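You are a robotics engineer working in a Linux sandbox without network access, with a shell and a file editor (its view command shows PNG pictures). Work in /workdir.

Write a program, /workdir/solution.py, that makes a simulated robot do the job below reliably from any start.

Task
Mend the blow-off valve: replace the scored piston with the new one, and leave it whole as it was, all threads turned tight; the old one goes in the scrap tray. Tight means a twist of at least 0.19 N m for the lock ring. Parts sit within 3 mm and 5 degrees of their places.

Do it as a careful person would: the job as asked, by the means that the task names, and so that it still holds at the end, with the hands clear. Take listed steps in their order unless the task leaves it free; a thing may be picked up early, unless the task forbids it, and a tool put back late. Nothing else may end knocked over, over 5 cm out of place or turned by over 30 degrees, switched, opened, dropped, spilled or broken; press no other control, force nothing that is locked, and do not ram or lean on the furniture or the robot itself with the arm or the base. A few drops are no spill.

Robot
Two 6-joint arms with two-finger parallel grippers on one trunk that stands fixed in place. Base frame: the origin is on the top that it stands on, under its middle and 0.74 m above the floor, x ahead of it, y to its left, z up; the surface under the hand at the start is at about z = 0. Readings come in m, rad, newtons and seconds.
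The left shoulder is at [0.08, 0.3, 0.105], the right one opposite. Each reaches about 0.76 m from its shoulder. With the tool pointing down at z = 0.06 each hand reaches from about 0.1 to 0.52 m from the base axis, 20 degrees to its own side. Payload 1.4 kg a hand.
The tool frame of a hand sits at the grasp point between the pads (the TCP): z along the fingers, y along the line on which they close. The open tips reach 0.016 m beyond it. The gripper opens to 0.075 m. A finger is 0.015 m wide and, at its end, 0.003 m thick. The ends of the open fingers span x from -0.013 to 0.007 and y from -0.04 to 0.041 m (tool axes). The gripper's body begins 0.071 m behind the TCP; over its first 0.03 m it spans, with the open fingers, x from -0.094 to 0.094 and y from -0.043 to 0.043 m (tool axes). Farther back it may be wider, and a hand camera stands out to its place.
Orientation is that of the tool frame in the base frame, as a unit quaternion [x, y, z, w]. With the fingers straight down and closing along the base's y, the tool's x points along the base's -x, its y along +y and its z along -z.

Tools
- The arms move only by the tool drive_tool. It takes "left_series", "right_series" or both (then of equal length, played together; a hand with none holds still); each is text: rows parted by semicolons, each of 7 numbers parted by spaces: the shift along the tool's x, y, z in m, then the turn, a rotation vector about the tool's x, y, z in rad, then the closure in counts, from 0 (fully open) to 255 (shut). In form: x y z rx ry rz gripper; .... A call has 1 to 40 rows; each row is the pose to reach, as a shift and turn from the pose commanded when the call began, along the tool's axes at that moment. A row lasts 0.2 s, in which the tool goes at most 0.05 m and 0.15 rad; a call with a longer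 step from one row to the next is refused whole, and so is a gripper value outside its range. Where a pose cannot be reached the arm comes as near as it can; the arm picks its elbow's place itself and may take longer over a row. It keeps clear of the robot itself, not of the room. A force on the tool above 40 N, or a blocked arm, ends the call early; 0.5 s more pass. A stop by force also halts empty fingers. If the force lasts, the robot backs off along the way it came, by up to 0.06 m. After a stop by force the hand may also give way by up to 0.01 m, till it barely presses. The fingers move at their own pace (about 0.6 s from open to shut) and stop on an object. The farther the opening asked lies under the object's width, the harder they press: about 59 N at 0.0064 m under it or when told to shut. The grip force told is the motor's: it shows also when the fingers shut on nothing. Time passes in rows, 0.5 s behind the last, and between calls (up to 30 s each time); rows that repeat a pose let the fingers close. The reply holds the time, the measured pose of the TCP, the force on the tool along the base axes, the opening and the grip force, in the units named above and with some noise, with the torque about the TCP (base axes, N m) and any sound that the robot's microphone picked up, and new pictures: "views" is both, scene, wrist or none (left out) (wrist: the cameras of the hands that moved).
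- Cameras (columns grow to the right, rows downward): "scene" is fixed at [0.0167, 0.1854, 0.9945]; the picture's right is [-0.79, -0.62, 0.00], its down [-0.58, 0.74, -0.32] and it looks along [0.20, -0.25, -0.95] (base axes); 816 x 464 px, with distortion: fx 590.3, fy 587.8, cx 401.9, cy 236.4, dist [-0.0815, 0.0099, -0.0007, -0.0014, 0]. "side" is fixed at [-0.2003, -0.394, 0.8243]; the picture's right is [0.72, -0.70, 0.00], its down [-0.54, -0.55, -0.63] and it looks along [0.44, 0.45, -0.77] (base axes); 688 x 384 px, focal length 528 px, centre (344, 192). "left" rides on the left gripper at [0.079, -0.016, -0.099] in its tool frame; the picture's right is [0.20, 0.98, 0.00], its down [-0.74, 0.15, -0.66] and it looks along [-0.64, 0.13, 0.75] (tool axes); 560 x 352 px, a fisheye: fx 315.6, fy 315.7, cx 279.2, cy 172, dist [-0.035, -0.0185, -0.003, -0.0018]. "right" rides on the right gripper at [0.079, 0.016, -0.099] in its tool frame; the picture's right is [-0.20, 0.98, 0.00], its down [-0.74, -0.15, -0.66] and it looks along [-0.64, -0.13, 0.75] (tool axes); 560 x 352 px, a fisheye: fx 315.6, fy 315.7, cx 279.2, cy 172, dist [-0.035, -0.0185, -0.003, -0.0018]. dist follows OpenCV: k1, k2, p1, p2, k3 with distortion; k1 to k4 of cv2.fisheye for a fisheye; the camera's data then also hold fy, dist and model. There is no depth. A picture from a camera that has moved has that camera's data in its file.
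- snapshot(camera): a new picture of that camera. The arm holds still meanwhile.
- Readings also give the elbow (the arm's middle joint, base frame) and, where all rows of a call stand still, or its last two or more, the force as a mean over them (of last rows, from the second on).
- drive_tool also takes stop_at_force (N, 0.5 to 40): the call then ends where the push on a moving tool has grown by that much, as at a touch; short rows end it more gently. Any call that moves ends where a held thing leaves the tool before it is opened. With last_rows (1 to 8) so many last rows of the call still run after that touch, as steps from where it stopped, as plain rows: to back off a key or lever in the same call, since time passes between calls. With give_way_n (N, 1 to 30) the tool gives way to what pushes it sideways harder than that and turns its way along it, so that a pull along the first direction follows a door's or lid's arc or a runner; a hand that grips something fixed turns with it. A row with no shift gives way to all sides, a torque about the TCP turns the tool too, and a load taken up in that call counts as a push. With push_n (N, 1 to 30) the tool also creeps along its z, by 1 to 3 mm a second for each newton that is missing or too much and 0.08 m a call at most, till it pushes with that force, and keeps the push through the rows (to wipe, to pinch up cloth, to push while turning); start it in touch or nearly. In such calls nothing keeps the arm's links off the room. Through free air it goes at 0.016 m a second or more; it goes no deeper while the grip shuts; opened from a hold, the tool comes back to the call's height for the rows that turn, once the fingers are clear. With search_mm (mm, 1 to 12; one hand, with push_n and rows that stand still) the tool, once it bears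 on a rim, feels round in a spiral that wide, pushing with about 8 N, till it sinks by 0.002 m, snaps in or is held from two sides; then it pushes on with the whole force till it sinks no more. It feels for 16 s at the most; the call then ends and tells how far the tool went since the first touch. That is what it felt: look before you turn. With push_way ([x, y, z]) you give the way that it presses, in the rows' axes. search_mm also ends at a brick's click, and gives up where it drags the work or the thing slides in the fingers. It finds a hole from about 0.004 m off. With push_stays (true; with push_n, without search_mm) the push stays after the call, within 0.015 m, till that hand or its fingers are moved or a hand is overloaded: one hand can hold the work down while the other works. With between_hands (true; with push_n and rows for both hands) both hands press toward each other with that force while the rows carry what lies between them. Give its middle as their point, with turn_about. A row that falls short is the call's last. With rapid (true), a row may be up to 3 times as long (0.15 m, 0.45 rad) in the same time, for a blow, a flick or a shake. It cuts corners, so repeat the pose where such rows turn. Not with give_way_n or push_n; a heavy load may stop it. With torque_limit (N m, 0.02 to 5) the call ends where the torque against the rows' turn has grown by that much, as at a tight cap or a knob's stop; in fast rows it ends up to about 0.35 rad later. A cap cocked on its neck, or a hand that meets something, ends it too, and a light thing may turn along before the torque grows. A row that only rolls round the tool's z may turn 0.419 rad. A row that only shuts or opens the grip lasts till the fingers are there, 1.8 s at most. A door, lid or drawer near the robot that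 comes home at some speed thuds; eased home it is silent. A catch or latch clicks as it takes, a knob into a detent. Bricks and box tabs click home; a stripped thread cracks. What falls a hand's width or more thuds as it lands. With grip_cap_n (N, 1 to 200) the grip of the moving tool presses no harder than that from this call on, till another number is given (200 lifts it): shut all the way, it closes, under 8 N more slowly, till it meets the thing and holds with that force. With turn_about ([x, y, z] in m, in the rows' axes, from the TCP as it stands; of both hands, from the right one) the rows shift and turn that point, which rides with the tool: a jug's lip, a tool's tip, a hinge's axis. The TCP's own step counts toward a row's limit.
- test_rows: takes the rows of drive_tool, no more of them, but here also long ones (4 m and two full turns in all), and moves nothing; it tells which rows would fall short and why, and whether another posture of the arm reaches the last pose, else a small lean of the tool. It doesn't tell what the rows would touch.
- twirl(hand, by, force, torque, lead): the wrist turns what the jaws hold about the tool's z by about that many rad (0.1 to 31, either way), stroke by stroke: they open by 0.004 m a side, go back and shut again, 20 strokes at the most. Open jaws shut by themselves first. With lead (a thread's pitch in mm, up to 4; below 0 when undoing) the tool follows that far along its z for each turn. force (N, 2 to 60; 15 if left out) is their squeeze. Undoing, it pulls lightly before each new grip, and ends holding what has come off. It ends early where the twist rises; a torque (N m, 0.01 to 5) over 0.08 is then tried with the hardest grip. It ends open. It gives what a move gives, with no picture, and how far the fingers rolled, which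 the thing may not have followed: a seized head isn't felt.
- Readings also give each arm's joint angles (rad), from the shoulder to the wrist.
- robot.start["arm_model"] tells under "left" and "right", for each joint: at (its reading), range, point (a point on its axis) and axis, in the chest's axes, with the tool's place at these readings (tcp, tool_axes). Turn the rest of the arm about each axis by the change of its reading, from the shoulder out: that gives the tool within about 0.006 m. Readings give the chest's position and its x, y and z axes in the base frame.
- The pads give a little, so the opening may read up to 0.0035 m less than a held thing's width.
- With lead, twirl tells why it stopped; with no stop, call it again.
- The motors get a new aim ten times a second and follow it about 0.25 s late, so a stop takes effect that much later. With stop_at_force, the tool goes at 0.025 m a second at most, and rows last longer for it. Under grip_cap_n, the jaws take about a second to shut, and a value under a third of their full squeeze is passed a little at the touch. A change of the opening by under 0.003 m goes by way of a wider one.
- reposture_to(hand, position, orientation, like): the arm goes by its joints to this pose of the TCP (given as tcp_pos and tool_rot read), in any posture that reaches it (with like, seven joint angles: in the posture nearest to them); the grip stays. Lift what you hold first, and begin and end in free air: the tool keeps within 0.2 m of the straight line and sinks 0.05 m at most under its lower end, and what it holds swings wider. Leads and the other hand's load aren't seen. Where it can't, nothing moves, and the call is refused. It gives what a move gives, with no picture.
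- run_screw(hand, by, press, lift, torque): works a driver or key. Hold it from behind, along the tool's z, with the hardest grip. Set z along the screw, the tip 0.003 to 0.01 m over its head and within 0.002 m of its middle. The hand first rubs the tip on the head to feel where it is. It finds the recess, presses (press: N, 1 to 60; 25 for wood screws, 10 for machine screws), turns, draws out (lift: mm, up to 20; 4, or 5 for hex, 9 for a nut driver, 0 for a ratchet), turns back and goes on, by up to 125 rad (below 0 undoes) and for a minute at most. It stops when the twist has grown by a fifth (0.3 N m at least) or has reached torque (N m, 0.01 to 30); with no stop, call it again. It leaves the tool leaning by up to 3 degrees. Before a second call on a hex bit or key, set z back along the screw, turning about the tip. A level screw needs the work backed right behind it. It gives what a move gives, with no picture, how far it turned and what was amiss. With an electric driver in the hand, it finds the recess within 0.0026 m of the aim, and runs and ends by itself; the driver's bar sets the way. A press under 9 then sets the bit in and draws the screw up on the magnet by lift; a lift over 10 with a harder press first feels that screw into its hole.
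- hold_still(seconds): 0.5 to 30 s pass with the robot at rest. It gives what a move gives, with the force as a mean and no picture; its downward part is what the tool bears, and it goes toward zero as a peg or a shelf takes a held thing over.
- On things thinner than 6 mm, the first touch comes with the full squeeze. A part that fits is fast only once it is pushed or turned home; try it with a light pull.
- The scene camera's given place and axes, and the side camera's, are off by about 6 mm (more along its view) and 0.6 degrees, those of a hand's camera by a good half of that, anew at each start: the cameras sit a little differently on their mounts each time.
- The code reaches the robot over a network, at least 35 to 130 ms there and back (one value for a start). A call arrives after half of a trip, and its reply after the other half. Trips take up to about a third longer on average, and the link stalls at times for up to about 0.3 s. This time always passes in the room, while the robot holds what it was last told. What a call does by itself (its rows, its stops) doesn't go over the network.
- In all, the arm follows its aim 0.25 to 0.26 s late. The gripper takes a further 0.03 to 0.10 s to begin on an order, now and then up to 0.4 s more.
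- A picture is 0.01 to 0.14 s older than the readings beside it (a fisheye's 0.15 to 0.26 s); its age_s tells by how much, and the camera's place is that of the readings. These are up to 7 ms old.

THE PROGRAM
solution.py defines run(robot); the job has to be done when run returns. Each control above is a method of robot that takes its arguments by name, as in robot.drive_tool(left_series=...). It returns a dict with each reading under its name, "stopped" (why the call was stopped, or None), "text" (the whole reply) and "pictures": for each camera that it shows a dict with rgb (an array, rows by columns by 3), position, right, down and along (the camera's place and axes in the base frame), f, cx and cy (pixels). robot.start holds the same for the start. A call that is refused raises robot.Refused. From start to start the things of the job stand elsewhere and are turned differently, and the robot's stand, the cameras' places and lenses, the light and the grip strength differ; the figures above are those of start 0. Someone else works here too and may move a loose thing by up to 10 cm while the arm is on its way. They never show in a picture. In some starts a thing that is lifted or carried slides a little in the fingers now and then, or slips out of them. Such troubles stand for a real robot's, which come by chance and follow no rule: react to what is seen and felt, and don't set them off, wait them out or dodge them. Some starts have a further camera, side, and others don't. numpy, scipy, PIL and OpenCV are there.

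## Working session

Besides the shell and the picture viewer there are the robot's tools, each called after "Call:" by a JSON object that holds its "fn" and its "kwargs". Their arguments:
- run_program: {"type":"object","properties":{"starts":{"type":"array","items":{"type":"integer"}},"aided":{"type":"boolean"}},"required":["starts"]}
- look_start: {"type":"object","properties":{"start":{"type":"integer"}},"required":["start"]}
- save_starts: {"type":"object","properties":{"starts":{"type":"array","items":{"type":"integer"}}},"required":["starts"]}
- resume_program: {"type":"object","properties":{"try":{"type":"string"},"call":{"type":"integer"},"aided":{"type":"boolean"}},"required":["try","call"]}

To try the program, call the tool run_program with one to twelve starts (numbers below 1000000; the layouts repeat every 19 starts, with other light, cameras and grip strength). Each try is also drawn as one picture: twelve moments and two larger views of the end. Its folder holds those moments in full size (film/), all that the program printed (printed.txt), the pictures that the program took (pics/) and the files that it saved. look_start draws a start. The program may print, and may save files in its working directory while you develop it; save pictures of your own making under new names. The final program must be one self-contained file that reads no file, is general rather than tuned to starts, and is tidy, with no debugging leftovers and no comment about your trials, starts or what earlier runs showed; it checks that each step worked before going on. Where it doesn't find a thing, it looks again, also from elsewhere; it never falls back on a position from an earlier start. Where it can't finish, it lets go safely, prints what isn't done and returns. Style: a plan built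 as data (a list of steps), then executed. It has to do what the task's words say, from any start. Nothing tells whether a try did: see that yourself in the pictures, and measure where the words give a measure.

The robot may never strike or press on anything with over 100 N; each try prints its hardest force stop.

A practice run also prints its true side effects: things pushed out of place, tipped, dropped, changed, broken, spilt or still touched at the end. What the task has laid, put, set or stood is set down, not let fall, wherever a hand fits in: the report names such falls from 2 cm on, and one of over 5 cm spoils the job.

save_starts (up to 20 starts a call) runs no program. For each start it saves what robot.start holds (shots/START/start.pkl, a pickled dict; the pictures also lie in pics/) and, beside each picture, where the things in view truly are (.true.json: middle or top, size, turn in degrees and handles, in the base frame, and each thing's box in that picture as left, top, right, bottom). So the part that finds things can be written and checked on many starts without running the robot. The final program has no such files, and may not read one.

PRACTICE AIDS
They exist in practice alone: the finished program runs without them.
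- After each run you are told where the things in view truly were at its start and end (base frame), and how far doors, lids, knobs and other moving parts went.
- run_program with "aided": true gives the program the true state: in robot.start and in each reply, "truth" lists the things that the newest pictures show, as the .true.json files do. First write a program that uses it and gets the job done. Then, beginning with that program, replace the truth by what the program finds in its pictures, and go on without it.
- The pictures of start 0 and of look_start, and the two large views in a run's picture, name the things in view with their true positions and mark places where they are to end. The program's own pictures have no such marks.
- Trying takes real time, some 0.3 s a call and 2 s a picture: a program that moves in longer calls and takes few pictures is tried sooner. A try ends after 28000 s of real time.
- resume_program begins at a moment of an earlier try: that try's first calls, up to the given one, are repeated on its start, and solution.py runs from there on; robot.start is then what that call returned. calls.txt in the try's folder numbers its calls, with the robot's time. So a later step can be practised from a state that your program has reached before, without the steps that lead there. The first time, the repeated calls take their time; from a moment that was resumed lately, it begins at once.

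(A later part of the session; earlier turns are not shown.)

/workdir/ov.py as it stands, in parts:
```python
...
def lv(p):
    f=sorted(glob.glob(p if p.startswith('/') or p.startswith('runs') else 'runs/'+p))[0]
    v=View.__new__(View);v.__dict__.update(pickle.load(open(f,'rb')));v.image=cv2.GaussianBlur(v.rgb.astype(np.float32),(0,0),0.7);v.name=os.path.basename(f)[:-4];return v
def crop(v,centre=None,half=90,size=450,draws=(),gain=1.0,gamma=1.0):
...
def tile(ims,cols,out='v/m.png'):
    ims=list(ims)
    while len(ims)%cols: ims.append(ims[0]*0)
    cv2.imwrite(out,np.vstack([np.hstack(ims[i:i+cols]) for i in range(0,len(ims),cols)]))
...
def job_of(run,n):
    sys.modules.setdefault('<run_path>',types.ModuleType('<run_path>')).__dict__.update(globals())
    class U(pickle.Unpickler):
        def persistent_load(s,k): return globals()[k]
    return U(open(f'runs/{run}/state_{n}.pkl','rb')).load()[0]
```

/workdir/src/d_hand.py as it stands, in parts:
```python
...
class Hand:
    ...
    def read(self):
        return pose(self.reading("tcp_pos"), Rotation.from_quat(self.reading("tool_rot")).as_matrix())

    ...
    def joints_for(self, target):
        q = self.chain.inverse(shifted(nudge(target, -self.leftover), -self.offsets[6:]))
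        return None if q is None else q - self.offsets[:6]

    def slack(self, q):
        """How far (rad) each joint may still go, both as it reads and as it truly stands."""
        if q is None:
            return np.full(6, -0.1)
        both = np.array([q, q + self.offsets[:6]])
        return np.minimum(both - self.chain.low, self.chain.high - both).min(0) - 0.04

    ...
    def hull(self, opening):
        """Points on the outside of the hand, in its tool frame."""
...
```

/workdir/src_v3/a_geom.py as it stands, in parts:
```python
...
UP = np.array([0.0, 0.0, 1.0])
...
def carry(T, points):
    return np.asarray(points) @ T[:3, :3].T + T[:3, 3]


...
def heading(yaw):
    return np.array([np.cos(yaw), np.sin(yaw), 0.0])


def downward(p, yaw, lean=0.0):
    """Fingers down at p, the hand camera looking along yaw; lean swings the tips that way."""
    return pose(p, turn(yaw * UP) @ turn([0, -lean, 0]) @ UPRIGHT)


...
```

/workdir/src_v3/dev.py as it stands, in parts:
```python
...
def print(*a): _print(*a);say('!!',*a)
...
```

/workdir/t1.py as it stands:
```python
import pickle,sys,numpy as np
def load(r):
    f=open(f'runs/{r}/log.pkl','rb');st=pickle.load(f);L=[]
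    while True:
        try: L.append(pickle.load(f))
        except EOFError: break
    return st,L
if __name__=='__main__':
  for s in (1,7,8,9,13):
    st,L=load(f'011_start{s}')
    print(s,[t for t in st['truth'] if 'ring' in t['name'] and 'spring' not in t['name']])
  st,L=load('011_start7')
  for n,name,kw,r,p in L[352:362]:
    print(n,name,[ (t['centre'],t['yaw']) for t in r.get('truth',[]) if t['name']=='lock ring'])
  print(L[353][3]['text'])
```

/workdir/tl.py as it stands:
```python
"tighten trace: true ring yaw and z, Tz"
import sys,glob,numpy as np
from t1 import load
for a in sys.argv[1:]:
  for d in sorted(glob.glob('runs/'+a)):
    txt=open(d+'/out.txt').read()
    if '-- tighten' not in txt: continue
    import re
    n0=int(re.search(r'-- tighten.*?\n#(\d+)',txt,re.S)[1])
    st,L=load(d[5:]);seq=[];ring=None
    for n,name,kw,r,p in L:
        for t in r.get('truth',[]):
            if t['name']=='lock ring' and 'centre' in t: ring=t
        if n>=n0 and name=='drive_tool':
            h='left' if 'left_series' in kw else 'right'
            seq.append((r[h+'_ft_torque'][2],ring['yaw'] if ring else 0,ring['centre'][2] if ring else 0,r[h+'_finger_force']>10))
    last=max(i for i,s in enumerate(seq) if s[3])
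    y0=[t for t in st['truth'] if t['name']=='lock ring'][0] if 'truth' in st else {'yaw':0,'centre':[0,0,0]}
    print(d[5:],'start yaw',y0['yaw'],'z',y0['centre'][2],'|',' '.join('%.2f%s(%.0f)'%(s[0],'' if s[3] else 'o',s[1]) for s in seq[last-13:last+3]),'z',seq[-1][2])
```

Call:
{"fn": "run_program", "kwargs": {"starts": [21,41,23,26,27,28,31,32,38,39,34,56], "aided": true}}

```text
start 21: the program ran to its end; ended at 718 s after 432 calls; force stops 0; side effects: none; picture: runs/018_start21/film.png
truly, at the start (base frame, m): new piston middle [0.199, 0.097, 0.027], turned -77.0 degrees; valve dome middle [0.215, -0.02, 0.088], turned -90.0 degrees; lock ring middle [0.215, -0.02, 0.062], turned -90.0 degrees; scrap top [0.2, -0.21, 0.004], turned -90.0 degrees; scrap tray middle [0.2, -0.21, 0.015], turned -90.0 degrees; leaflet middle [0.412, 0.019, 0.133], turned -89.0 degrees; sealed tub middle [0.63, 0.53, 0.025], turned -104.0 degrees; aerosol can middle [0.63, -0.58, 0.098], turned -76.0 degrees
truly, at the end (base frame, m): new piston middle [0.215, -0.02, 0.057], turned -86.0 degrees; valve dome middle [0.215, -0.021, 0.088], turned -90.0 degrees; lock ring middle [0.215, -0.02, 0.062], turned -146.0 degrees; scored piston middle [0.203, -0.208, 0.031], turned -137.0 degrees; scrap top [0.2, -0.21, 0.004], turned -90.0 degrees; scrap tray middle [0.2, -0.21, 0.015], turned -90.0 degrees

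start 41: the program ran to its end; ended at 741 s after 434 calls; force stops 0; side effects: none; picture: runs/018_start41/film.png
truly, at the start (base frame, m): new piston middle [0.3, 0.238, 0.027], turned -85.0 degrees; valve dome middle [0.315, 0.03, 0.088], turned -90.0 degrees; lock ring middle [0.315, 0.03, 0.062], turned -90.0 degrees; scrap top [0.3, -0.16, 0.004], turned -90.0 degrees; scrap tray middle [0.3, -0.16, 0.015], turned -90.0 degrees; leaflet middle [0.529, 0.032, 0.133], turned -94.0 degrees; aerosol can middle [0.73, -0.53, 0.098], turned -76.0 degrees; sealed tub middle [0.73, 0.58, 0.025], turned -104.0 degrees
truly, at the end (base frame, m): new piston middle [0.315, 0.03, 0.057], turned -118.0 degrees; valve dome middle [0.315, 0.03, 0.088], turned -91.0 degrees; lock ring middle [0.315, 0.03, 0.062], turned -138.0 degrees; scored piston middle [0.3, -0.16, 0.031], turned 180.0 degrees; scrap top [0.3, -0.16, 0.004], turned -90.0 degrees; scrap tray middle [0.3, -0.16, 0.015], turned -90.0 degrees

start 23: the program ran to its end; ended at 760 s after 443 calls; force stops 0; side effects: none; picture: runs/018_start23/film.png
truly, at the start (base frame, m): new piston middle [0.23, 0.165, 0.027], turned -103.0 degrees; valve dome middle [0.265, 0.03, 0.088], turned -90.0 degrees; lock ring middle [0.265, 0.03, 0.062], turned -90.0 degrees; scrap top [0.25, -0.16, 0.004], turned -90.0 degrees; scrap tray middle [0.25, -0.16, 0.015], turned -90.0 degrees; leaflet middle [0.492, 0.149, 0.133], turned -76.0 degrees; aerosol can middle [0.68, -0.53, 0.098], turned -76.0 degrees
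truly, at the end (base frame, m): new piston middle [0.265, 0.03, 0.057], turned -118.0 degrees; valve dome middle [0.265, 0.03, 0.088], turned -91.0 degrees; lock ring middle [0.265, 0.03, 0.062], turned -139.0 degrees; scored piston middle [0.256, -0.162, 0.031], turned -147.0 degrees; scrap top [0.25, -0.16, 0.004], turned -90.0 degrees; scrap tray middle [0.25, -0.16, 0.015], turned -90.0 degrees

start 26: the program ran to its end; ended at 715 s after 431 calls; force stops 0; side effects: none; picture: runs/018_start26/film.png
truly, at the start (base frame, m): new piston middle [0.408, 0.214, 0.027], turned -144.0 degrees; valve dome middle [0.315, 0.13, 0.088], turned -90.0 degrees; lock ring middle [0.315, 0.13, 0.062], turned -90.0 degrees; scrap top [0.3, -0.06, 0.004], turned -90.0 degrees; leaflet middle [0.585, 0.181, 0.133], turned -94.0 degrees; scrap tray middle [0.3, -0.06, 0.015], turned -90.0 degrees; aerosol can middle [0.73, -0.43, 0.098], turned -76.0 degrees
truly, at the end (base frame, m): new piston middle [0.315, 0.13, 0.057], turned -164.0 degrees; valve dome middle [0.315, 0.131, 0.088], turned -89.0 degrees; lock ring middle [0.315, 0.13, 0.062], turned -130.0 degrees; scored piston middle [0.3, -0.058, 0.031], turned -45.0 degrees; scrap top [0.3, -0.06, 0.004], turned -90.0 degrees

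start 27: the program ran to its end; ended at 668 s after 403 calls; force stops 0; side effects: none; picture: runs/018_start27/film.png
truly, at the start (base frame, m): new piston middle [0.363, 0.029, 0.027], turned -30.0 degrees; valve dome middle [0.265, 0.08, 0.088], turned -90.0 degrees; lock ring middle [0.265, 0.08, 0.062], turned -90.0 degrees; scrap top [0.25, -0.11, 0.004], turned -90.0 degrees; leaflet middle [0.532, 0.154, 0.133], turned -83.0 degrees; scrap tray middle [0.25, -0.11, 0.015], turned -90.0 degrees; aerosol can middle [0.68, -0.48, 0.098], turned -76.0 degrees; sealed tub middle [0.68, 0.63, 0.025], turned -104.0 degrees
truly, at the end (base frame, m): new piston middle [0.265, 0.08, 0.057], turned -35.0 degrees; valve dome middle [0.265, 0.081, 0.088], turned -90.0 degrees; lock ring middle [0.265, 0.08, 0.062], turned -140.0 degrees; scored piston middle [0.25, -0.106, 0.031], turned -39.0 degrees; scrap top [0.25, -0.11, 0.004], turned -90.0 degrees

start 28: the program ran to its end; ended at 855 s after 470 calls; force stops 0; side effects: none; picture: runs/018_start28/film.png
truly, at the start (base frame, m): new piston middle [0.328, 0.117, 0.027], turned -143.0 degrees; valve dome middle [0.315, -0.07, 0.088], turned -90.0 degrees; lock ring middle [0.315, -0.07, 0.062], turned -90.0 degrees; scrap top [0.3, -0.26, 0.004], turned -90.0 degrees; scrap tray middle [0.3, -0.26, 0.015], turned -90.0 degrees; leaflet middle [0.541, -0.071, 0.133], turned -86.0 degrees; sealed tub middle [0.73, 0.48, 0.025], turned -104.0 degrees
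truly, at the end (base frame, m): new piston middle [0.315, -0.07, 0.057], turned 92.0 degrees; valve dome middle [0.315, -0.07, 0.088], turned -90.0 degrees; lock ring middle [0.315, -0.07, 0.062], turned 153.0 degrees; scored piston middle [0.301, -0.258, 0.031], turned -123.0 degrees; scrap top [0.3, -0.26, 0.004], turned -90.0 degrees; scrap tray middle [0.3, -0.26, 0.015], turned -90.0 degrees
screw_on (lock ring): the lock ring does not stand where it should

start 31: the program ran to its end; ended at 474 s after 217 calls; force stops 0; side effects: none; picture: runs/018_start31/film.png
truly, at the start (base frame, m): new piston middle [0.401, 0.213, 0.027], turned 136.0 degrees; valve dome middle [0.315, 0.03, 0.088], turned -90.0 degrees; lock ring middle [0.315, 0.03, 0.062], turned -90.0 degrees; scrap top [0.3, -0.16, 0.004], turned -90.0 degrees; scrap tray middle [0.3, -0.16, 0.015], turned -90.0 degrees; leaflet middle [0.573, 0.096, 0.133], turned -85.0 degrees; aerosol can middle [0.73, -0.53, 0.098], turned -76.0 degrees; sealed tub middle [0.73, 0.58, 0.025], turned -104.0 degrees
truly, at the end (base frame, m): new piston middle [0.399, 0.212, 0.016], turned 170.0 degrees; piston spring middle [0.089, 0.112, 0.016], turned -107.0 degrees; spring seat middle [0.196, 0.141, 0.008], turned -161.0 degrees; valve dome middle [0.302, 0.187, 0.031], turned -50.0 degrees; lock ring middle [0.166, 0.036, 0.01], turned -158.0 degrees; scored piston middle [0.301, -0.158, 0.031], turned 179.0 degrees; scrap top [0.3, -0.16, 0.004], turned -90.0 degrees; leaflet middle [0.573, 0.096, 0.133], turned -85.0 degrees; scrap tray middle [0.3, -0.16, 0.015], turned -90.0 degrees
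put_on (new piston): stopped in row 12 (left hand): the held thing left the tool; the commanded pose is now the measured one
put_on (new piston): the new piston does not stand where it should
put_on (new piston): the new piston does not stand where it should
put_on (new piston): the new piston does not stand where it should
put_on (new piston): the new piston does not stand where it should
put_on (new piston): the new piston does not stand where it should
in carry_out
    raise Trouble(f"{ATTEMPTS} attempts failed")
<run_path>.Trouble: 6 attempts failed

start 32: the program ran to its end; ended at 670 s after 422 calls; force stops 0; side effects: none; picture: runs/018_start32/film.png
truly, at the start (base frame, m): new piston middle [0.102, -0.018, 0.027], turned -1.0 degrees; valve dome middle [0.215, 0.08, 0.088], turned -90.0 degrees; lock ring middle [0.215, 0.08, 0.062], turned -90.0 degrees; scrap top [0.2, -0.11, 0.004], turned -90.0 degrees; leaflet middle [0.469, 0.131, 0.133], turned -76.0 degrees; scrap tray middle [0.2, -0.11, 0.015], turned -90.0 degrees; aerosol can middle [0.63, -0.48, 0.098], turned -76.0 degrees
truly, at the end (base frame, m): new piston middle [0.215, 0.08, 0.057], turned 27.0 degrees; valve dome middle [0.215, 0.081, 0.088], turned -90.0 degrees; lock ring middle [0.215, 0.08, 0.062], turned -132.0 degrees; scored piston middle [0.202, -0.105, 0.031], turned -38.0 degrees; scrap top [0.2, -0.11, 0.004], turned -90.0 degrees

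start 38: the program ran to its end; ended at 717 s after 434 calls; force stops 0; side effects: none; picture: runs/018_start38/film.png
truly, at the start (base frame, m): new piston middle [0.289, 0.124, 0.027], turned 101.0 degrees; valve dome middle [0.215, -0.02, 0.088], turned -90.0 degrees; lock ring middle [0.215, -0.02, 0.062], turned -90.0 degrees; scrap top [0.2, -0.21, 0.004], turned -90.0 degrees; scrap tray middle [0.2, -0.21, 0.015], turned -90.0 degrees; leaflet middle [0.487, -0.004, 0.133], turned -99.0 degrees; sealed tub middle [0.63, 0.53, 0.025], turned -104.0 degrees; aerosol can middle [0.63, -0.58, 0.098], turned -76.0 degrees
truly, at the end (base frame, m): new piston middle [0.215, -0.02, 0.057], turned 74.0 degrees; piston spring middle [0.215, -0.02, 0.072], turned -89.0 degrees; valve dome middle [0.215, -0.02, 0.088], turned -107.0 degrees; lock ring middle [0.215, -0.02, 0.062], turned -130.0 degrees; scored piston middle [0.207, -0.211, 0.031], turned -122.0 degrees; scrap top [0.2, -0.21, 0.004], turned -90.0 degrees; scrap tray middle [0.2, -0.21, 0.015], turned -90.0 degrees

start 39: the program ran to its end; ended at 691 s after 434 calls; force stops 0; side effects: none; picture: runs/018_start39/film.png
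truly, at the start (base frame, m): new piston middle [0.161, 0.202, 0.027], turned 36.0 degrees; valve dome middle [0.165, 0.08, 0.088], turned -90.0 degrees; lock ring middle [0.165, 0.08, 0.062], turned -90.0 degrees; scrap top [0.15, -0.11, 0.004], turned -90.0 degrees; leaflet middle [0.405, 0.094, 0.133], turned -95.0 degrees; aerosol can middle [0.58, -0.48, 0.098], turned -76.0 degrees; scrap tray middle [0.15, -0.11, 0.015], turned -90.0 degrees; sealed tub middle [0.58, 0.63, 0.025], turned -104.0 degrees
truly, at the end (base frame, m): new piston middle [0.165, 0.08, 0.057], turned -21.0 degrees; valve dome middle [0.165, 0.08, 0.088], turned -92.0 degrees; lock ring middle [0.165, 0.08, 0.062], turned -139.0 degrees; scored piston middle [0.155, -0.108, 0.031], turned -87.0 degrees; scrap top [0.15, -0.11, 0.004], turned -90.0 degrees; scrap tray middle [0.15, -0.11, 0.015], turned -90.0 degrees; aerosol can middle [0.58, -0.48, 0.098], turned -76.0 degrees

start 34: the program ran to its end; ended at 683 s after 424 calls; force stops 0; side effects: none; picture: runs/018_start34/film.png
truly, at the start (base frame, m): new piston middle [0.158, 0.195, 0.027], turned 27.0 degrees; valve dome middle [0.215, 0.08, 0.088], turned -90.0 degrees; lock ring middle [0.215, 0.08, 0.062], turned -90.0 degrees; scrap top [0.2, -0.11, 0.004], turned -90.0 degrees; leaflet middle [0.477, 0.054, 0.133], turned -106.0 degrees; scrap tray middle [0.2, -0.11, 0.015], turned -90.0 degrees; aerosol can middle [0.63, -0.48, 0.098], turned -76.0 degrees; sealed tub middle [0.63, 0.63, 0.025], turned -104.0 degrees
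truly, at the end (base frame, m): new piston middle [0.215, 0.08, 0.057], turned 4.0 degrees; valve dome middle [0.215, 0.081, 0.088], turned -89.0 degrees; lock ring middle [0.215, 0.08, 0.062], turned -131.0 degrees; scored piston middle [0.206, -0.106, 0.031], turned -87.0 degrees; scrap top [0.2, -0.11, 0.004], turned -90.0 degrees; scrap tray middle [0.2, -0.11, 0.015], turned -90.0 degrees

start 56: the program ran to its end; ended at 643 s after 409 calls; force stops 0; side effects: none; picture: runs/018_start56/film.png
truly, at the start (base frame, m): new piston middle [0.261, 0.246, 0.027], turned 80.0 degrees; valve dome middle [0.215, 0.13, 0.088], turned -90.0 degrees; lock ring middle [0.215, 0.13, 0.062], turned -90.0 degrees; scrap top [0.2, -0.06, 0.004], turned -90.0 degrees; leaflet middle [0.461, 0.195, 0.133], turned -80.0 degrees; aerosol can middle [0.63, -0.43, 0.098], turned -76.0 degrees; scrap tray middle [0.2, -0.06, 0.015], turned -90.0 degrees
truly, at the end (base frame, m): new piston middle [0.215, 0.13, 0.057], turned 48.0 degrees; valve dome middle [0.215, 0.13, 0.088], turned -90.0 degrees; lock ring middle [0.215, 0.13, 0.062], turned -138.0 degrees; scored piston middle [0.201, -0.057, 0.031], turned -111.0 degrees; scrap top [0.2, -0.06, 0.004], turned -90.0 degrees; leaflet middle [0.461, 0.195, 0.133], turned -80.0 degrees
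```

```bash
cd /workdir && python3 ev.py '018_*' | grep -v "in hand" | cut -c1-230; python3 tl.py '018_*' | cut -c1-200; awk '/^== 6/,0' runs/018_start31/out.txt | cut -c1-190 | head -90
```

```text
   018_start28 292 293 t557 MOVED lock ring [0.165, -0.074, 0.01] 0 -> [0.071, -0.073, 0.01] 0 | tcp [0.1659, 0.5142, 0.1618] [0.165, -0.0723, 0.0429]
   018_start31 190 191 t382 DROP new piston [0.401, 0.213, 0.046] 1 -> [0.399, 0.212, 0.016] 90 | tcp [0.3677, 0.1192, 0.1569] [0.1467, -0.5242, 0.1583]
   018_start31 191 STOP stopped in row 12 (left hand): the held thing left the tool; the commanded pose 
   018_start34 154 155 t296 DROP scored piston [0.214, 0.08, 0.098] 0 -> [0.206, -0.107, 0.066] 1 | tcp [0.1846, -0.1327, 0.0963] [0.147, -0.5231, 0.1548]
   018_start34 156 157 t298 MOVED scored piston [0.206, -0.107, 0.066] 1 -> [0.206, -0.105, 0.038] 1 | tcp [0.184, -0.1322, 0.0671] [0.147, -0.5231, 0.1548]
   018_start39 160 161 t305 DROP scored piston [0.166, 0.08, 0.098] 0 -> [0.157, -0.108, 0.066] 0 | tcp [0.1378, -0.1335, 0.0988] [0.1478, -0.5241, 0.1556]
   018_start39 162 163 t307 MOVED scored piston [0.157, -0.108, 0.066] 0 -> [0.156, -0.108, 0.04] 1 | tcp [0.136, -0.1342, 0.0721] [0.1478, -0.524, 0.1556]
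   018_start39 163 164 t309 MOVED scored piston [0.156, -0.108, 0.04] 1 -> [0.156, -0.108, 0.031] 1 | tcp [0.1355, -0.135, 0.0626] [0.1478, -0.5241, 0.1556]
018_start21 start yaw -90.0 z 0.062 | 0.00o(-10) -0.06(-10) 0.02(-24) 0.07(-39) 0.13(-55) 0.05(-71) 0.09(-87) 0.09(-103) 0.09(-119) 0.26(-134) 0.36(-137) 0.47(-140) 0.35(-144) 0.61(-146) 0.06o(-146) 0
018_start23 start yaw -90.0 z 0.062 | 0.02o(-7) -0.04o(-7) -0.01(-7) 0.11(-22) 0.10(-38) 0.09(-54) 0.09(-69) 0.06(-85) 0.03(-101) 0.14(-117) 0.25(-130) 0.41(-134) 0.43(-137) 0.56(-139) 0.10o(-139) 0.0
018_start26 start yaw -90.0 z 0.062 | -0.05o(-10) -0.01o(-10) 0.00(-10) 0.10(-25) 0.08(-40) 0.05(-57) -0.02(-73) 0.13(-89) 0.13(-105) 0.31(-120) 0.38(-123) 0.36(-127) 0.55(-130) 0.89(-130) 0.09o(-130)
018_start27 start yaw -90.0 z 0.062 | 0.01o(-4) -0.05(-4) 0.01(-18) 0.10(-34) 0.09(-50) 0.11(-66) 0.04(-82) 0.08(-98) 0.09(-114) 0.28(-127) 0.38(-131) 0.35(-135) 0.39(-138) 0.58(-140) 0.09o(-140) -0.0
018_start28 start yaw -90.0 z 0.062 | 0.00o(-72) 0.01(-72) 0.08(-87) 0.10(-102) 0.07(-118) 0.03(-134) 0.11(-150) 0.08(-166) 0.10(179) 0.32(164) 0.33(161) 0.37(158) 0.43(153) 0.72(153) 0.10o(153) -0.03
018_start32 start yaw -90.0 z 0.062 | 0.01o(-12) -0.03o(-12) 0.01(-12) 0.09(-26) 0.12(-42) 0.08(-58) 0.09(-74) 0.13(-90) 0.12(-106) 0.30(-121) 0.37(-124) 0.44(-127) 0.40(-131) 0.59(-132) 0.09o(-132) -
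018_start34 start yaw -90.0 z 0.062 | -0.05o(-11) 0.07o(-11) -0.03(-11) 0.10(-25) 0.05(-41) 0.06(-57) 0.09(-73) 0.08(-89) 0.12(-106) 0.30(-120) 0.36(-123) 0.40(-127) 0.45(-131) 0.83(-132) 0.08o(-131) 
018_start38 start yaw -90.0 z 0.062 | -0.07o(-9) 0.01o(-9) -0.03(-9) 0.10(-23) 0.10(-39) 0.11(-55) 0.03(-72) 0.06(-88) 0.11(-104) 0.31(-118) 0.35(-122) 0.38(-125) 0.39(-129) 0.80(-130) 0.04o(-130) -0.
018_start39 start yaw -90.0 z 0.062 | -0.06o(-17) -0.02o(-17) 0.09(-17) 0.08(-31) 0.10(-47) 0.12(-64) 0.10(-80) 0.09(-96) 0.14(-112) 0.31(-126) 0.40(-130) 0.38(-133) 0.40(-138) 0.72(-140) 0.08o(-139) 
018_start41 start yaw -90.0 z 0.062 | -0.01o(-9) -0.07(-9) 0.06(-23) 0.12(-40) 0.05(-56) 0.09(-72) 0.07(-88) 0.09(-104) 0.20(-119) 0.37(-134) 0.37(-137) 0.49(-138) 0.42(-138) 0.86(-138) 0.08o(-138) -0
018_start56 start yaw -90.0 z 0.062 | 0.00o(-9) -0.02o(-9) -0.05(-9) 0.11(-24) 0.07(-40) 0.06(-56) 0.07(-72) 0.06(-88) 0.04(-104) 0.18(-119) 0.37(-133) 0.34(-136) 0.39(-137) 0.82(-138) 0.07o(-138) -0.
== 6 put_on new piston real 906 cpu 18
      stance l new piston [320.  28.   0.] r 376 score 1.00 roll 0.0 lean 0.00
      stance l new piston [406.3 210.4  -0. ] r 358 score 1.00 roll 0.0 lean 0.00
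      stance r new piston [320.  28.   0.] r 419 score 0.91 roll 0.9 lean 0.00
      stance r new piston [406.3 210.4  -0. ] r 617 score -1.00 roll 0.0 lean 0.00
      stance l new piston [406.3 210.4  -0. ] r 358 score 1.00 roll 0.0 lean 0.00
-- pick_up new piston left
-- park
#177 37 t358 r [-173.4 -550.7  155.8] tilt [0.1 0.5] roll -0 F [-0.6, -0.3, 0.2] Tz -0.02 w 33.1 0.0
      stance l new piston [406.3 210.4  -0. ] r 358 score 1.00 roll 0.0 lean 0.00
#178 35 t366 l [ 72.3 185.6 109.6] tilt [0.1 0.1] roll 0 F [3.1, -1.5, 0.6] Tz 0.01 w 46.2 0.1
#179 1 t368 l [ 72.3 185.5 109.6] tilt [0.1 0.1] roll 0 F [-0.2, 0.4, 0.7] Tz 0.01 w 33.2 0.0
      fit scored piston 0.75 [-1.2  2.7 -0.2  0.6 -0.3  0. ] at [405.1 213.1  -0.2]
      colour new piston 0.91 0.00
      found new piston [405.1 213.1  -0.2]
      truth new piston [401 213  27] y136 t0
#181 2 t369 l [ 72.3 185.5 109.6] tilt [0.1 0.1] roll 0 F [0.5, 0.7, 0.3] Tz -0.01 w 33.2 0.1
#182 8 t371 l [ 83.2 185.   79. ] tilt [-0.1 -0. ] roll -0 F [0.1, -1.1, 0.0] Tz -0.02 w 33.2 0.1
      fit scored piston 0.75 [ 1.  -0.2 -1.8  0.9 -0.1 -0. ] at [406.2 212.9  -2. ]
      colour new piston 0.94 0.00
      found new piston [406.2 212.9  -2. ]
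      truth new piston [401 213  27] y136 t0
#184 8 t374 l [ 84.2 186.6  48.9] tilt [-0.2  0.2] roll -1 F [-0.6, 0.4, -0.6] Tz 0.0 w 33.2 0.0
      fit scored piston 0.76 [ 0.3 -0.6 -0.8  0.6  0.4 -0. ] at [406.4 212.4  -2.8]
      colour new piston 0.89 0.00
      found new piston [406.4 212.4  -2.8]
      truth new piston [401 213  27] y136 t0
#186 6 t376 l [ 84.5 183.6  48.8] tilt [ 0.  -0.1] roll -0 F [-8.9, 2.8, -2.0] Tz -0.07 w 33.2 0.1
      fit scored piston 0.80 [ 0.  -1.2 -0.9  0.8  0.7 -0. ] at [406.5 211.2  -3.7]
      colour new piston 0.90 0.00
      found new piston [406.5 211.2  -3.7]
      truth new piston [401 213  27] y136 t0
-- grip new piston
#188 1 {'grip_cap_n': 35} t378 l [ 85.2 184.9  49.1] tilt [ 0.1 -0.2] roll -0 F [-1.4, -0.2, -0.1] Tz 0.04 w 11.2 33.8
      truth new piston [401 213  27] y136 t1
      fit scored piston 0.80 [-0.2  0.2 -0.1 -0.1  1.  -0. ] at [-1.6  0.2 52.7]
      hold [-1.6  0.2 52.7] lean -1.1
#190 4 t379 l [ 84.7 186.   68.5] tilt [-0.6  0. ] roll -0 F [-1.5, 0.3, -3.6] Tz 0.02 w 11.2 33.3 part [ 85.9 185.9  15.7]
      stance l new piston [320.  28.   0.] r 376 score 1.00 roll 0.0 lean 0.00
   # 191 drive_tool STOP stopped in row 12 (left hand): the held thing left the tool; the commanded pose is now the measured one
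   # 191 drive_tool TEXT ['heard: thud']
!! put_on (new piston): stopped in row 12 (left hand): the held thing left the tool; the commanded pose is now the measured one
-- recover new piston
-- free_hand
#192 1 t383 l [ 52.6  85.2 155.5] tilt [ 4.9 -3.1] roll -1 F [0.3, -0.7, -0.5] Tz 0.01 w 35.0 0.0
-- locate new piston
-- park
#193 40 t392 l [-174.  497.  156.] tilt [0.3 0. ] roll 0 F [3.6, 6.3, 3.9] Tz 0.09 w 35.0 0.0
      fit scored piston 0.58 [ -0.9 -12.7  -0.4  -0.4  -0.4  -0. ] at [406.2 187.2  -0.4]
      colour new piston 0.43 0.16
      fit scored piston 0.61 [13.1  2.9  0.4 -0.5 -0.1  0. ] at [401.3 199.1   0.4]
      colour new piston 0.66 0.06
      fit scored piston 0.09 [ 8.6 -2.   0.2  0.   0.2  0. ] at [ 371.6 -689.7    0.2]
      colour new piston 0.26 0.30
      fit scored piston 0.10 [ -1.6 -15.5   0.4  -0.1   0.1  -0. ] at [ 314.7 -706.1    0.4]
      colour new piston 0.46 0.24
      fit scored piston 0.07 [-6.2  6.2 -0.2 -0.   0.  -0. ] at [ 269.7 -652.6   -0.2]
      colour new piston 0.26 0.04
      found new piston [401.3 199.1   0.4]
      truth new piston [399 212  16] y170 t90
      stance l new piston [320.  28.   0.] r 376 score 1.00 roll 0.0 lean 0.00
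      stance l new piston [401.3 199.1   0.4] r 356 score 1.00 roll 0.0 lean 0.00
      stance r new piston [320.  28.   0.] r 419 score 0.91 roll 0.9 lean 0.00
      stance r new piston [401.3 199.1   0.4] r 605 score -1.00 roll 0.0 lean 0.00
      stance l new piston [401.3 199.1   0.4] r 356 score 1.00 roll 0.0 lean 0.00
-- pick_up new piston left
-- park
      stance l new piston [401.3 199.1   0.4] r 356 score 1.00 roll 0.0 lean 0.00
#195 36 t401 l [ 68.3 176.2 111. ] tilt [-0.1 -0.1] roll -0 F [-1.4, 0.2, 0.1] Tz -0.03 w 35.0 0.1
#196 1 t403 l [ 68.  175.8 111. ] tilt [-0.2  0. ] roll -0 F [0.5, 0.0, 0.3] Tz -0.02 w 33.0 0.1
      fit scored piston 0.45 [-0.3  1.  -1.6  0.5  0.5 -0. ] at [401.  200.1  -1.2]
      colour new piston 0.71 0.08
      fit scored piston 0.45 [ 3.2 -6.  -1.4  0.6  0.4 -0. ] at [401.2 200.2  -1.4]
      colour new piston 0.71 0.08
      found new piston None
      truth new piston [399 212  16] y170 t90
!! put_on (new piston): the new piston does not stand where it should
-- recover new piston
-- free_hand
-- locate new piston
-- park
#198 36 t411 l [-173.8  494.4  154.6] tilt [0.1 0.1] roll -0 F [1.3, 5.1, 1.8] Tz -0.07 w 33.0 0.1
      fit scored piston 0.58 [ -0.7 -12.8  -0.4  -0.4  -0.5   0. ] at [406.4 186.9  -0.4]
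      colour new piston 0.42 0.16
      fit scored piston 0.63 [13.2  2.9  0.4 -0.5 -0.   0. ] at [401.4 199.1   0.4]
      colour new piston 0.66 0.06
      fit scored piston 0.08 [-6.5  7.8 -0.2  0.  -0.2 -0. ] at [ 270.3 -651.6   -0.2]
      colour new piston 0.30 0.03
      found new piston [401.4 199.1   0.4]
      truth new piston [399 212  16] y170 t90
```

View /workdir/runs/018_start31/film.png

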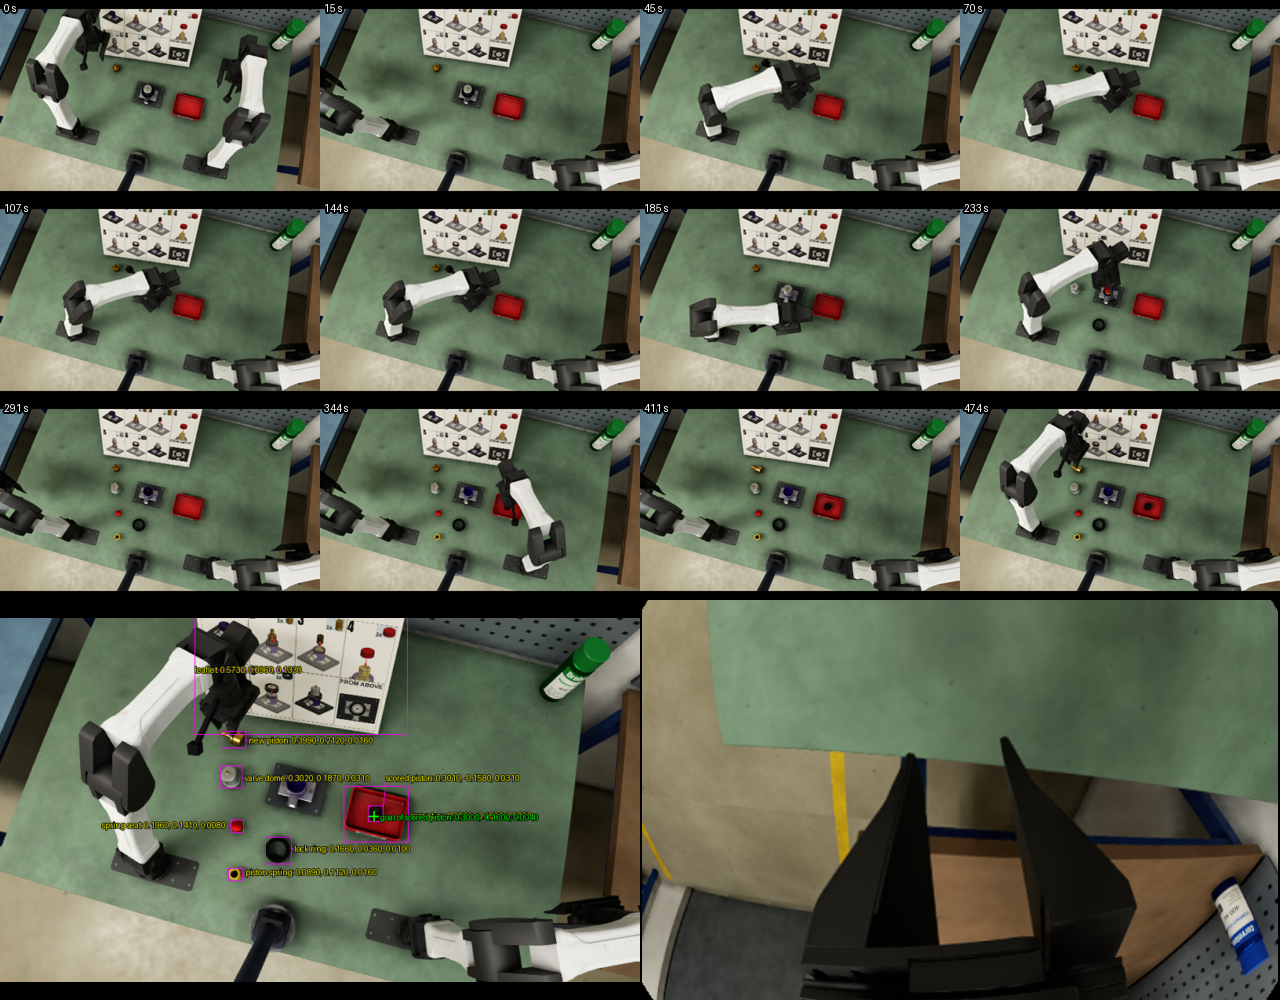

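```bash
cd /workdir && grep -l "left the tool" runs/*/out.txt; grep -B8 -A12 "left the tool" runs/013_start3/out.txt | cut -c1-190 | head -60; python3 - <<'E'
exec(open('ov.py').read())
P=np.array([.401,.21,.015])
ims=[crop(lv('018_start31/views/0194*'),P,45),crop(lv('018_start31/views/0197*'),P,90),crop(lv('018_start31/views/0180*'),P,90)]
tile(ims,3)
from t1 import load
st,L=load('018_start31')
for n,name,kw,r,p in L[189:200]:
    print(n,r.get('time_s'),[t for t in r.get('truth',[]) if t['name']=='new piston'])
print(st['arm_model']['left'])
E
```

```text
runs/011_start1/out.txt
runs/011_start13/out.txt
runs/011_start9/out.txt
runs/012_start7/out.txt
runs/013_start3/out.txt
runs/018_start31/out.txt
      found dome [246.  170.2  -1.6]
      truth valve dome [234 160  31] y-154 t0
-- grip dome
#310 1 {'grip_cap_n': 35} t580 l [-80.8 132.1  30.8] tilt [-0.1  0.1] roll -0 F [-0.4, 0.9, -0.4] Tz 0.01 w 35.9 29.8
      truth valve dome [235 161  31] y-154 t0
      fit dome 0.79 [-0.2  0.4  0.5 -0.6 -0.   0. ] at [-1.5  0.4 32.9]
      hold [-1.5  0.4 32.9] lean 0.2
#312 4 t581 l [-81.  131.7  52.3] tilt [-0.2  0.2] roll -0 F [1.3, -0.3, -2.5] Tz -0.02 w 35.9 29.8 part [-79.7 131.3  19.4]
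   # 313 drive_tool STOP stopped in row 8 (left hand): the held thing left the tool; the commanded pose is now the measured one
!! put_on (dome): stopped in row 8 (left hand): the held thing left the tool; the commanded pose is now the measured one
-- recover dome
-- free_hand
#314 1 t585 l [-54.3  98.6 155. ] tilt [ 0.4 -0.4] roll 18 F [0.7, -2.5, 1.0] Tz 0.03 w 35.1 0.1
-- locate dome
-- park
#315 40 t593 l [-182.2  485.4  158.7] tilt [-1.4 -0.5] roll -2 F [0.2, 2.1, 1.6] Tz 0.07 w 35.1 0.1
#316 4 t595 l [-182.8  484.8  157.1] tilt [-0.4  0. ] roll -0 F [0.0, 0.7, 1.5] Tz 0.02 w 35.1 0.0
      fit dome 0.47 [ 4.6 -9.2 -0.4  0.7 -0.2 -0. ] at [ 473.9 -137.8   -0.4]
      colour dome 0.48 0.75
      fit dome 0.47 [ 4.8 12.2 -0.5 -0.7  0.2  0. ] at [475.6 -93.9  -0.5]
      colour dome 0.59 0.52
      fit dome 0.40 [ 7.3 -1.   0.1  0.6 -0.  -0. ] at [479.7 -84.6   0.1]
190 379.2 [{'name': 'new piston', 'centre': [0.401, 0.213, 0.046], 'size': [0.032, 0.032, 0.054], 'yaw': 136.0, 'tilt': 1, 'foot_top_z': [0.019, 0.074]}]
191 382.2 [{'name': 'new piston', 'centre': [0.399, 0.212, 0.016], 'size': [0.032, 0.032, 0.054], 'yaw': 170.0, 'tilt': 90, 'foot_top_z': [-0.007, 0.039]}]
192 383.4 [{'name': 'new piston', 'centre': [0.399, 0.212, 0.016], 'size': [0.032, 0.032, 0.054], 'yaw': 170.0, 'tilt': 90, 'foot_top_z': [-0.007, 0.039]}]
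193 392.2 [{'name': 'new piston', 'centre': [0.399, 0.212, 0.016], 'size': [0.032, 0.032, 0.054], 'yaw': 170.0, 'tilt': 90, 'foot_top_z': [-0.007, 0.039]}]
194 None [{'name': 'new piston', 'centre': [0.399, 0.212, 0.016], 'size': [0.032, 0.032, 0.054], 'yaw': 170.0, 'tilt': 90, 'foot_top_z': [-0.007, 0.039]}]
195 401.3 [{'name': 'new piston', 'centre': [0.399, 0.212, 0.016], 'size': [0.032, 0.032, 0.054], 'yaw': 170.0, 'tilt': 90, 'foot_top_z': [-0.007, 0.039]}]
196 402.7 [{'name': 'new piston', 'centre': [0.399, 0.212, 0.016], 'size': [0.032, 0.032, 0.054], 'yaw': 170.0, 'tilt': 90, 'foot_top_z': [-0.007, 0.039]}]
197 None [{'name': 'new piston', 'centre': [0.399, 0.212, 0.016], 'size': [0.032, 0.032, 0.054], 'yaw': 170.0, 'tilt': 90, 'foot_top_z': [-0.007, 0.039]}]
198 410.9 [{'name': 'new piston', 'centre': [0.399, 0.212, 0.016], 'size': [0.032, 0.032, 0.054], 'yaw': 170.0, 'tilt': 90, 'foot_top_z': [-0.007, 0.039]}]
199 None [{'name': 'new piston', 'centre': [0.399, 0.212, 0.016], 'size': [0.032, 0.032, 0.054], 'yaw': 170.0, 'tilt': 90, 'foot_top_z': [-0.007, 0.039]}]
200 419.6 [{'name': 'new piston', 'centre': [0.399, 0.212, 0.016], 'size': [0.032, 0.032, 0.054], 'yaw': 170.0, 'tilt': 90, 'foot_top_z': [-0.007, 0.039]}]
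{'at': [0.00698, 0.45047, 0.0, 1.3343, 1.39068, 1.56661, 0.00803], 'range': [[-2.58309, 3.01942], [-1.53589, 2.05949], [0.0, 0.0], [0.03491, 3.05433], [-1.53589, 1.53589], [0.03491, 3.10669], [-2.05949, 2.05949]], 'point': [[0.06, 0.3, -0.0409], [0.08, 0.2998, 0.0], [0.08, 0.2998, 0.0], [0.1949, 0.299, 0.2377], [0.4471, 0.2973, 0.2443], [0.4841, 0.297, 0.169], [0.4434, 0.2972, 0.1351]], 'axis': [[0.0, 0.0, -1.0], [0.007, 1.0, 0.0], [0.0, 0.0, 0.0], [0.007, 1.0, 0.0], [0.007, 1.0, 0.0], [0.9994, -0.007, -0.0338], [0.0338, 0.004, 0.9994]], 'slides': [False, False, False, False, False, False, False], 'tcp': [0.395, 0.2966, 0.0056], 'tool_axes': [[-0.9994, -0.0011, 0.0338], [-0.0012, 1.0, -0.004], [-0.0338, -0.004, -0.9994]]}
```

View /workdir/v/m.png

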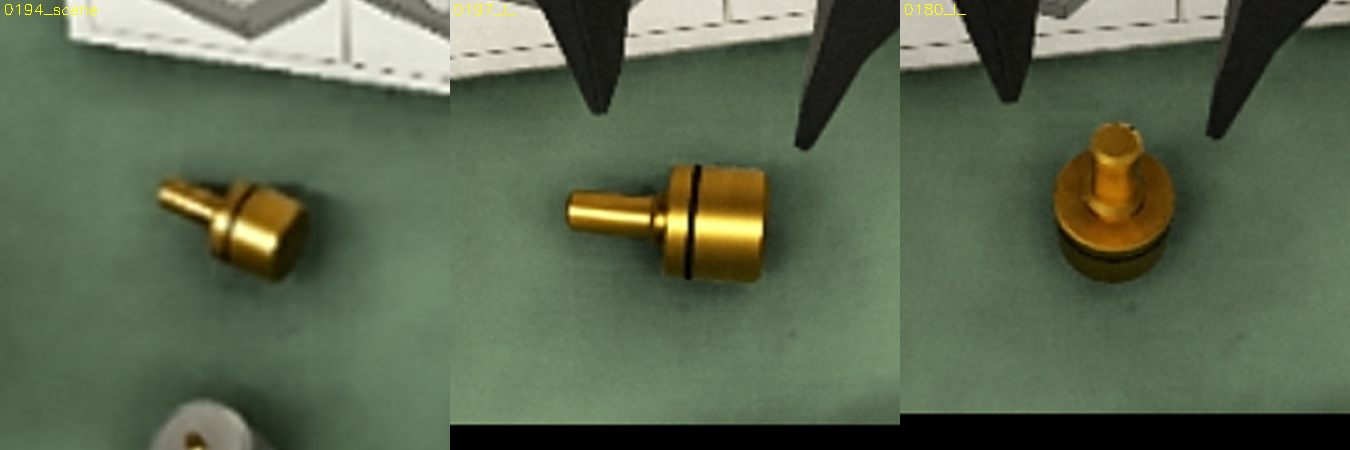

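```bash
cd /workdir && python3 - <<'E'
exec(open('ov.py').read())
j=job_of('018_start31',176);h=j.hands[0];h.offsets[:]=0;h.leftover[:]=0
for lean in 0.78,-0.72:
  print('lean',lean)
  for r in .15,.2,.25,.3,.35,.4,.45:
    row=[]
    for roll in np.arange(-2.4,2.41,.3):
        T=downward(h.base+r*heading(0)+.022*UP,roll,lean);s=h.slack(h.joints_for(T));hull=carry(T,h.hull(.05))
        row.append('%5.2f/%d'%(s.min(),s.argmin()))
    print(r,' '.join(row),'low %.3f'%hull[:,2].min())
E
grep kept runs/018_start31/out.txt
```

```text
lean 0.78
0.15 -0.77/5 -0.60/5 -0.41/5 -0.17/5  0.14/5  0.29/2  0.19/2  0.12/2  0.10/2  0.12/2  0.19/2  0.29/2  0.14/5 -0.17/5 -0.41/5 -0.60/5 -0.77/5 low 0.006
0.2 -0.73/5 -0.54/5 -0.31/5 -0.02/5  0.35/5  0.37/2  0.24/2  0.15/2  0.12/2  0.15/2  0.24/2  0.37/2  0.35/5 -0.02/5 -0.31/5 -0.54/5 -0.73/5 low 0.006
0.25 -0.70/5 -0.50/5 -0.24/5  0.08/5  0.48/5  0.49/2  0.34/2  0.25/2  0.22/2  0.25/2  0.34/2  0.49/2  0.48/5  0.08/5 -0.24/5 -0.50/5 -0.70/5 low 0.006
0.3 -0.68/5 -0.46/5 -0.19/5  0.15/5  0.56/5  0.64/2  0.49/2  0.40/2  0.37/2  0.40/2  0.49/2  0.64/2  0.56/5  0.15/5 -0.19/5 -0.46/5 -0.68/5 low 0.006
0.35 -0.67/5 -0.44/5 -0.15/5  0.21/5  0.62/5  0.81/4  0.66/2  0.57/2  0.54/2  0.57/2  0.66/2  0.81/4  0.62/5  0.21/5 -0.15/5 -0.44/5 -0.67/5 low 0.006
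0.4 -0.65/5 -0.42/5 -0.12/5  0.25/5  0.67/5  0.82/4  0.86/2  0.76/2  0.73/2  0.76/2  0.86/2  0.82/4  0.67/5  0.25/5 -0.12/5 -0.42/5 -0.65/5 low 0.006
0.45 -0.10/0 -0.10/0 -0.24/3  0.21/3  0.65/3  0.83/4  1.01/4  0.98/2  0.95/2  0.98/2  1.01/4  0.83/4  0.65/3  0.21/3 -0.24/3 -0.10/0 -0.10/0 low 0.006
lean -0.72
0.15  0.16/2  0.32/2  0.48/2  0.41/3  0.32/3  0.25/3  0.19/3  0.15/3  0.14/3  0.15/3  0.19/3  0.25/3  0.32/3  0.41/3  0.48/2  0.32/2  0.16/2 low 0.005
0.2  0.19/2  0.40/2  0.58/3  0.42/3  0.29/3  0.18/3  0.10/3  0.05/3  0.03/3  0.05/3  0.10/3  0.18/3  0.29/3  0.42/3  0.57/3  0.40/2  0.19/2 low 0.005
0.25  0.13/5  0.51/2  0.62/3  0.40/3  0.23/3  0.09/3 -0.02/3 -0.08/3 -0.10/3 -0.08/3 -0.02/3  0.09/3  0.23/3  0.40/3  0.62/3  0.51/2  0.13/5 low 0.005
0.3 -0.03/5  0.40/5  0.63/3  0.36/3  0.14/3 -0.04/3 -0.17/3 -0.26/3 -0.29/3 -0.26/3 -0.17/3 -0.04/3  0.14/3  0.36/3  0.63/3  0.40/5 -0.03/5 low 0.005
0.35 -0.13/5  0.30/5  0.61/3  0.29/3  0.02/3 -0.22/3 -0.44/3 -0.10/0 -0.10/0 -0.10/0 -0.44/3 -0.22/3  0.02/3  0.29/3  0.61/3  0.30/5 -0.13/5 low 0.005
0.4 -0.19/5  0.22/5  0.56/3  0.19/3 -0.17/3 -0.10/0 -0.10/0 -0.10/0 -0.10/0 -0.10/0 -0.10/0 -0.10/0 -0.17/3  0.19/3  0.56/3  0.22/5 -0.19/5 low 0.005
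0.45 -0.24/5  0.17/5  0.47/3  0.01/3 -0.10/0 -0.10/0 -0.10/0 -0.10/0 -0.10/0 -0.10/0 -0.10/0 -0.10/0 -0.10/0  0.01/3  0.47/3  0.17/5 -0.24/5 low 0.005
kept 0 
kept 6 
kept 89 
kept 110 
kept 127 
kept 144 
kept 176 
```

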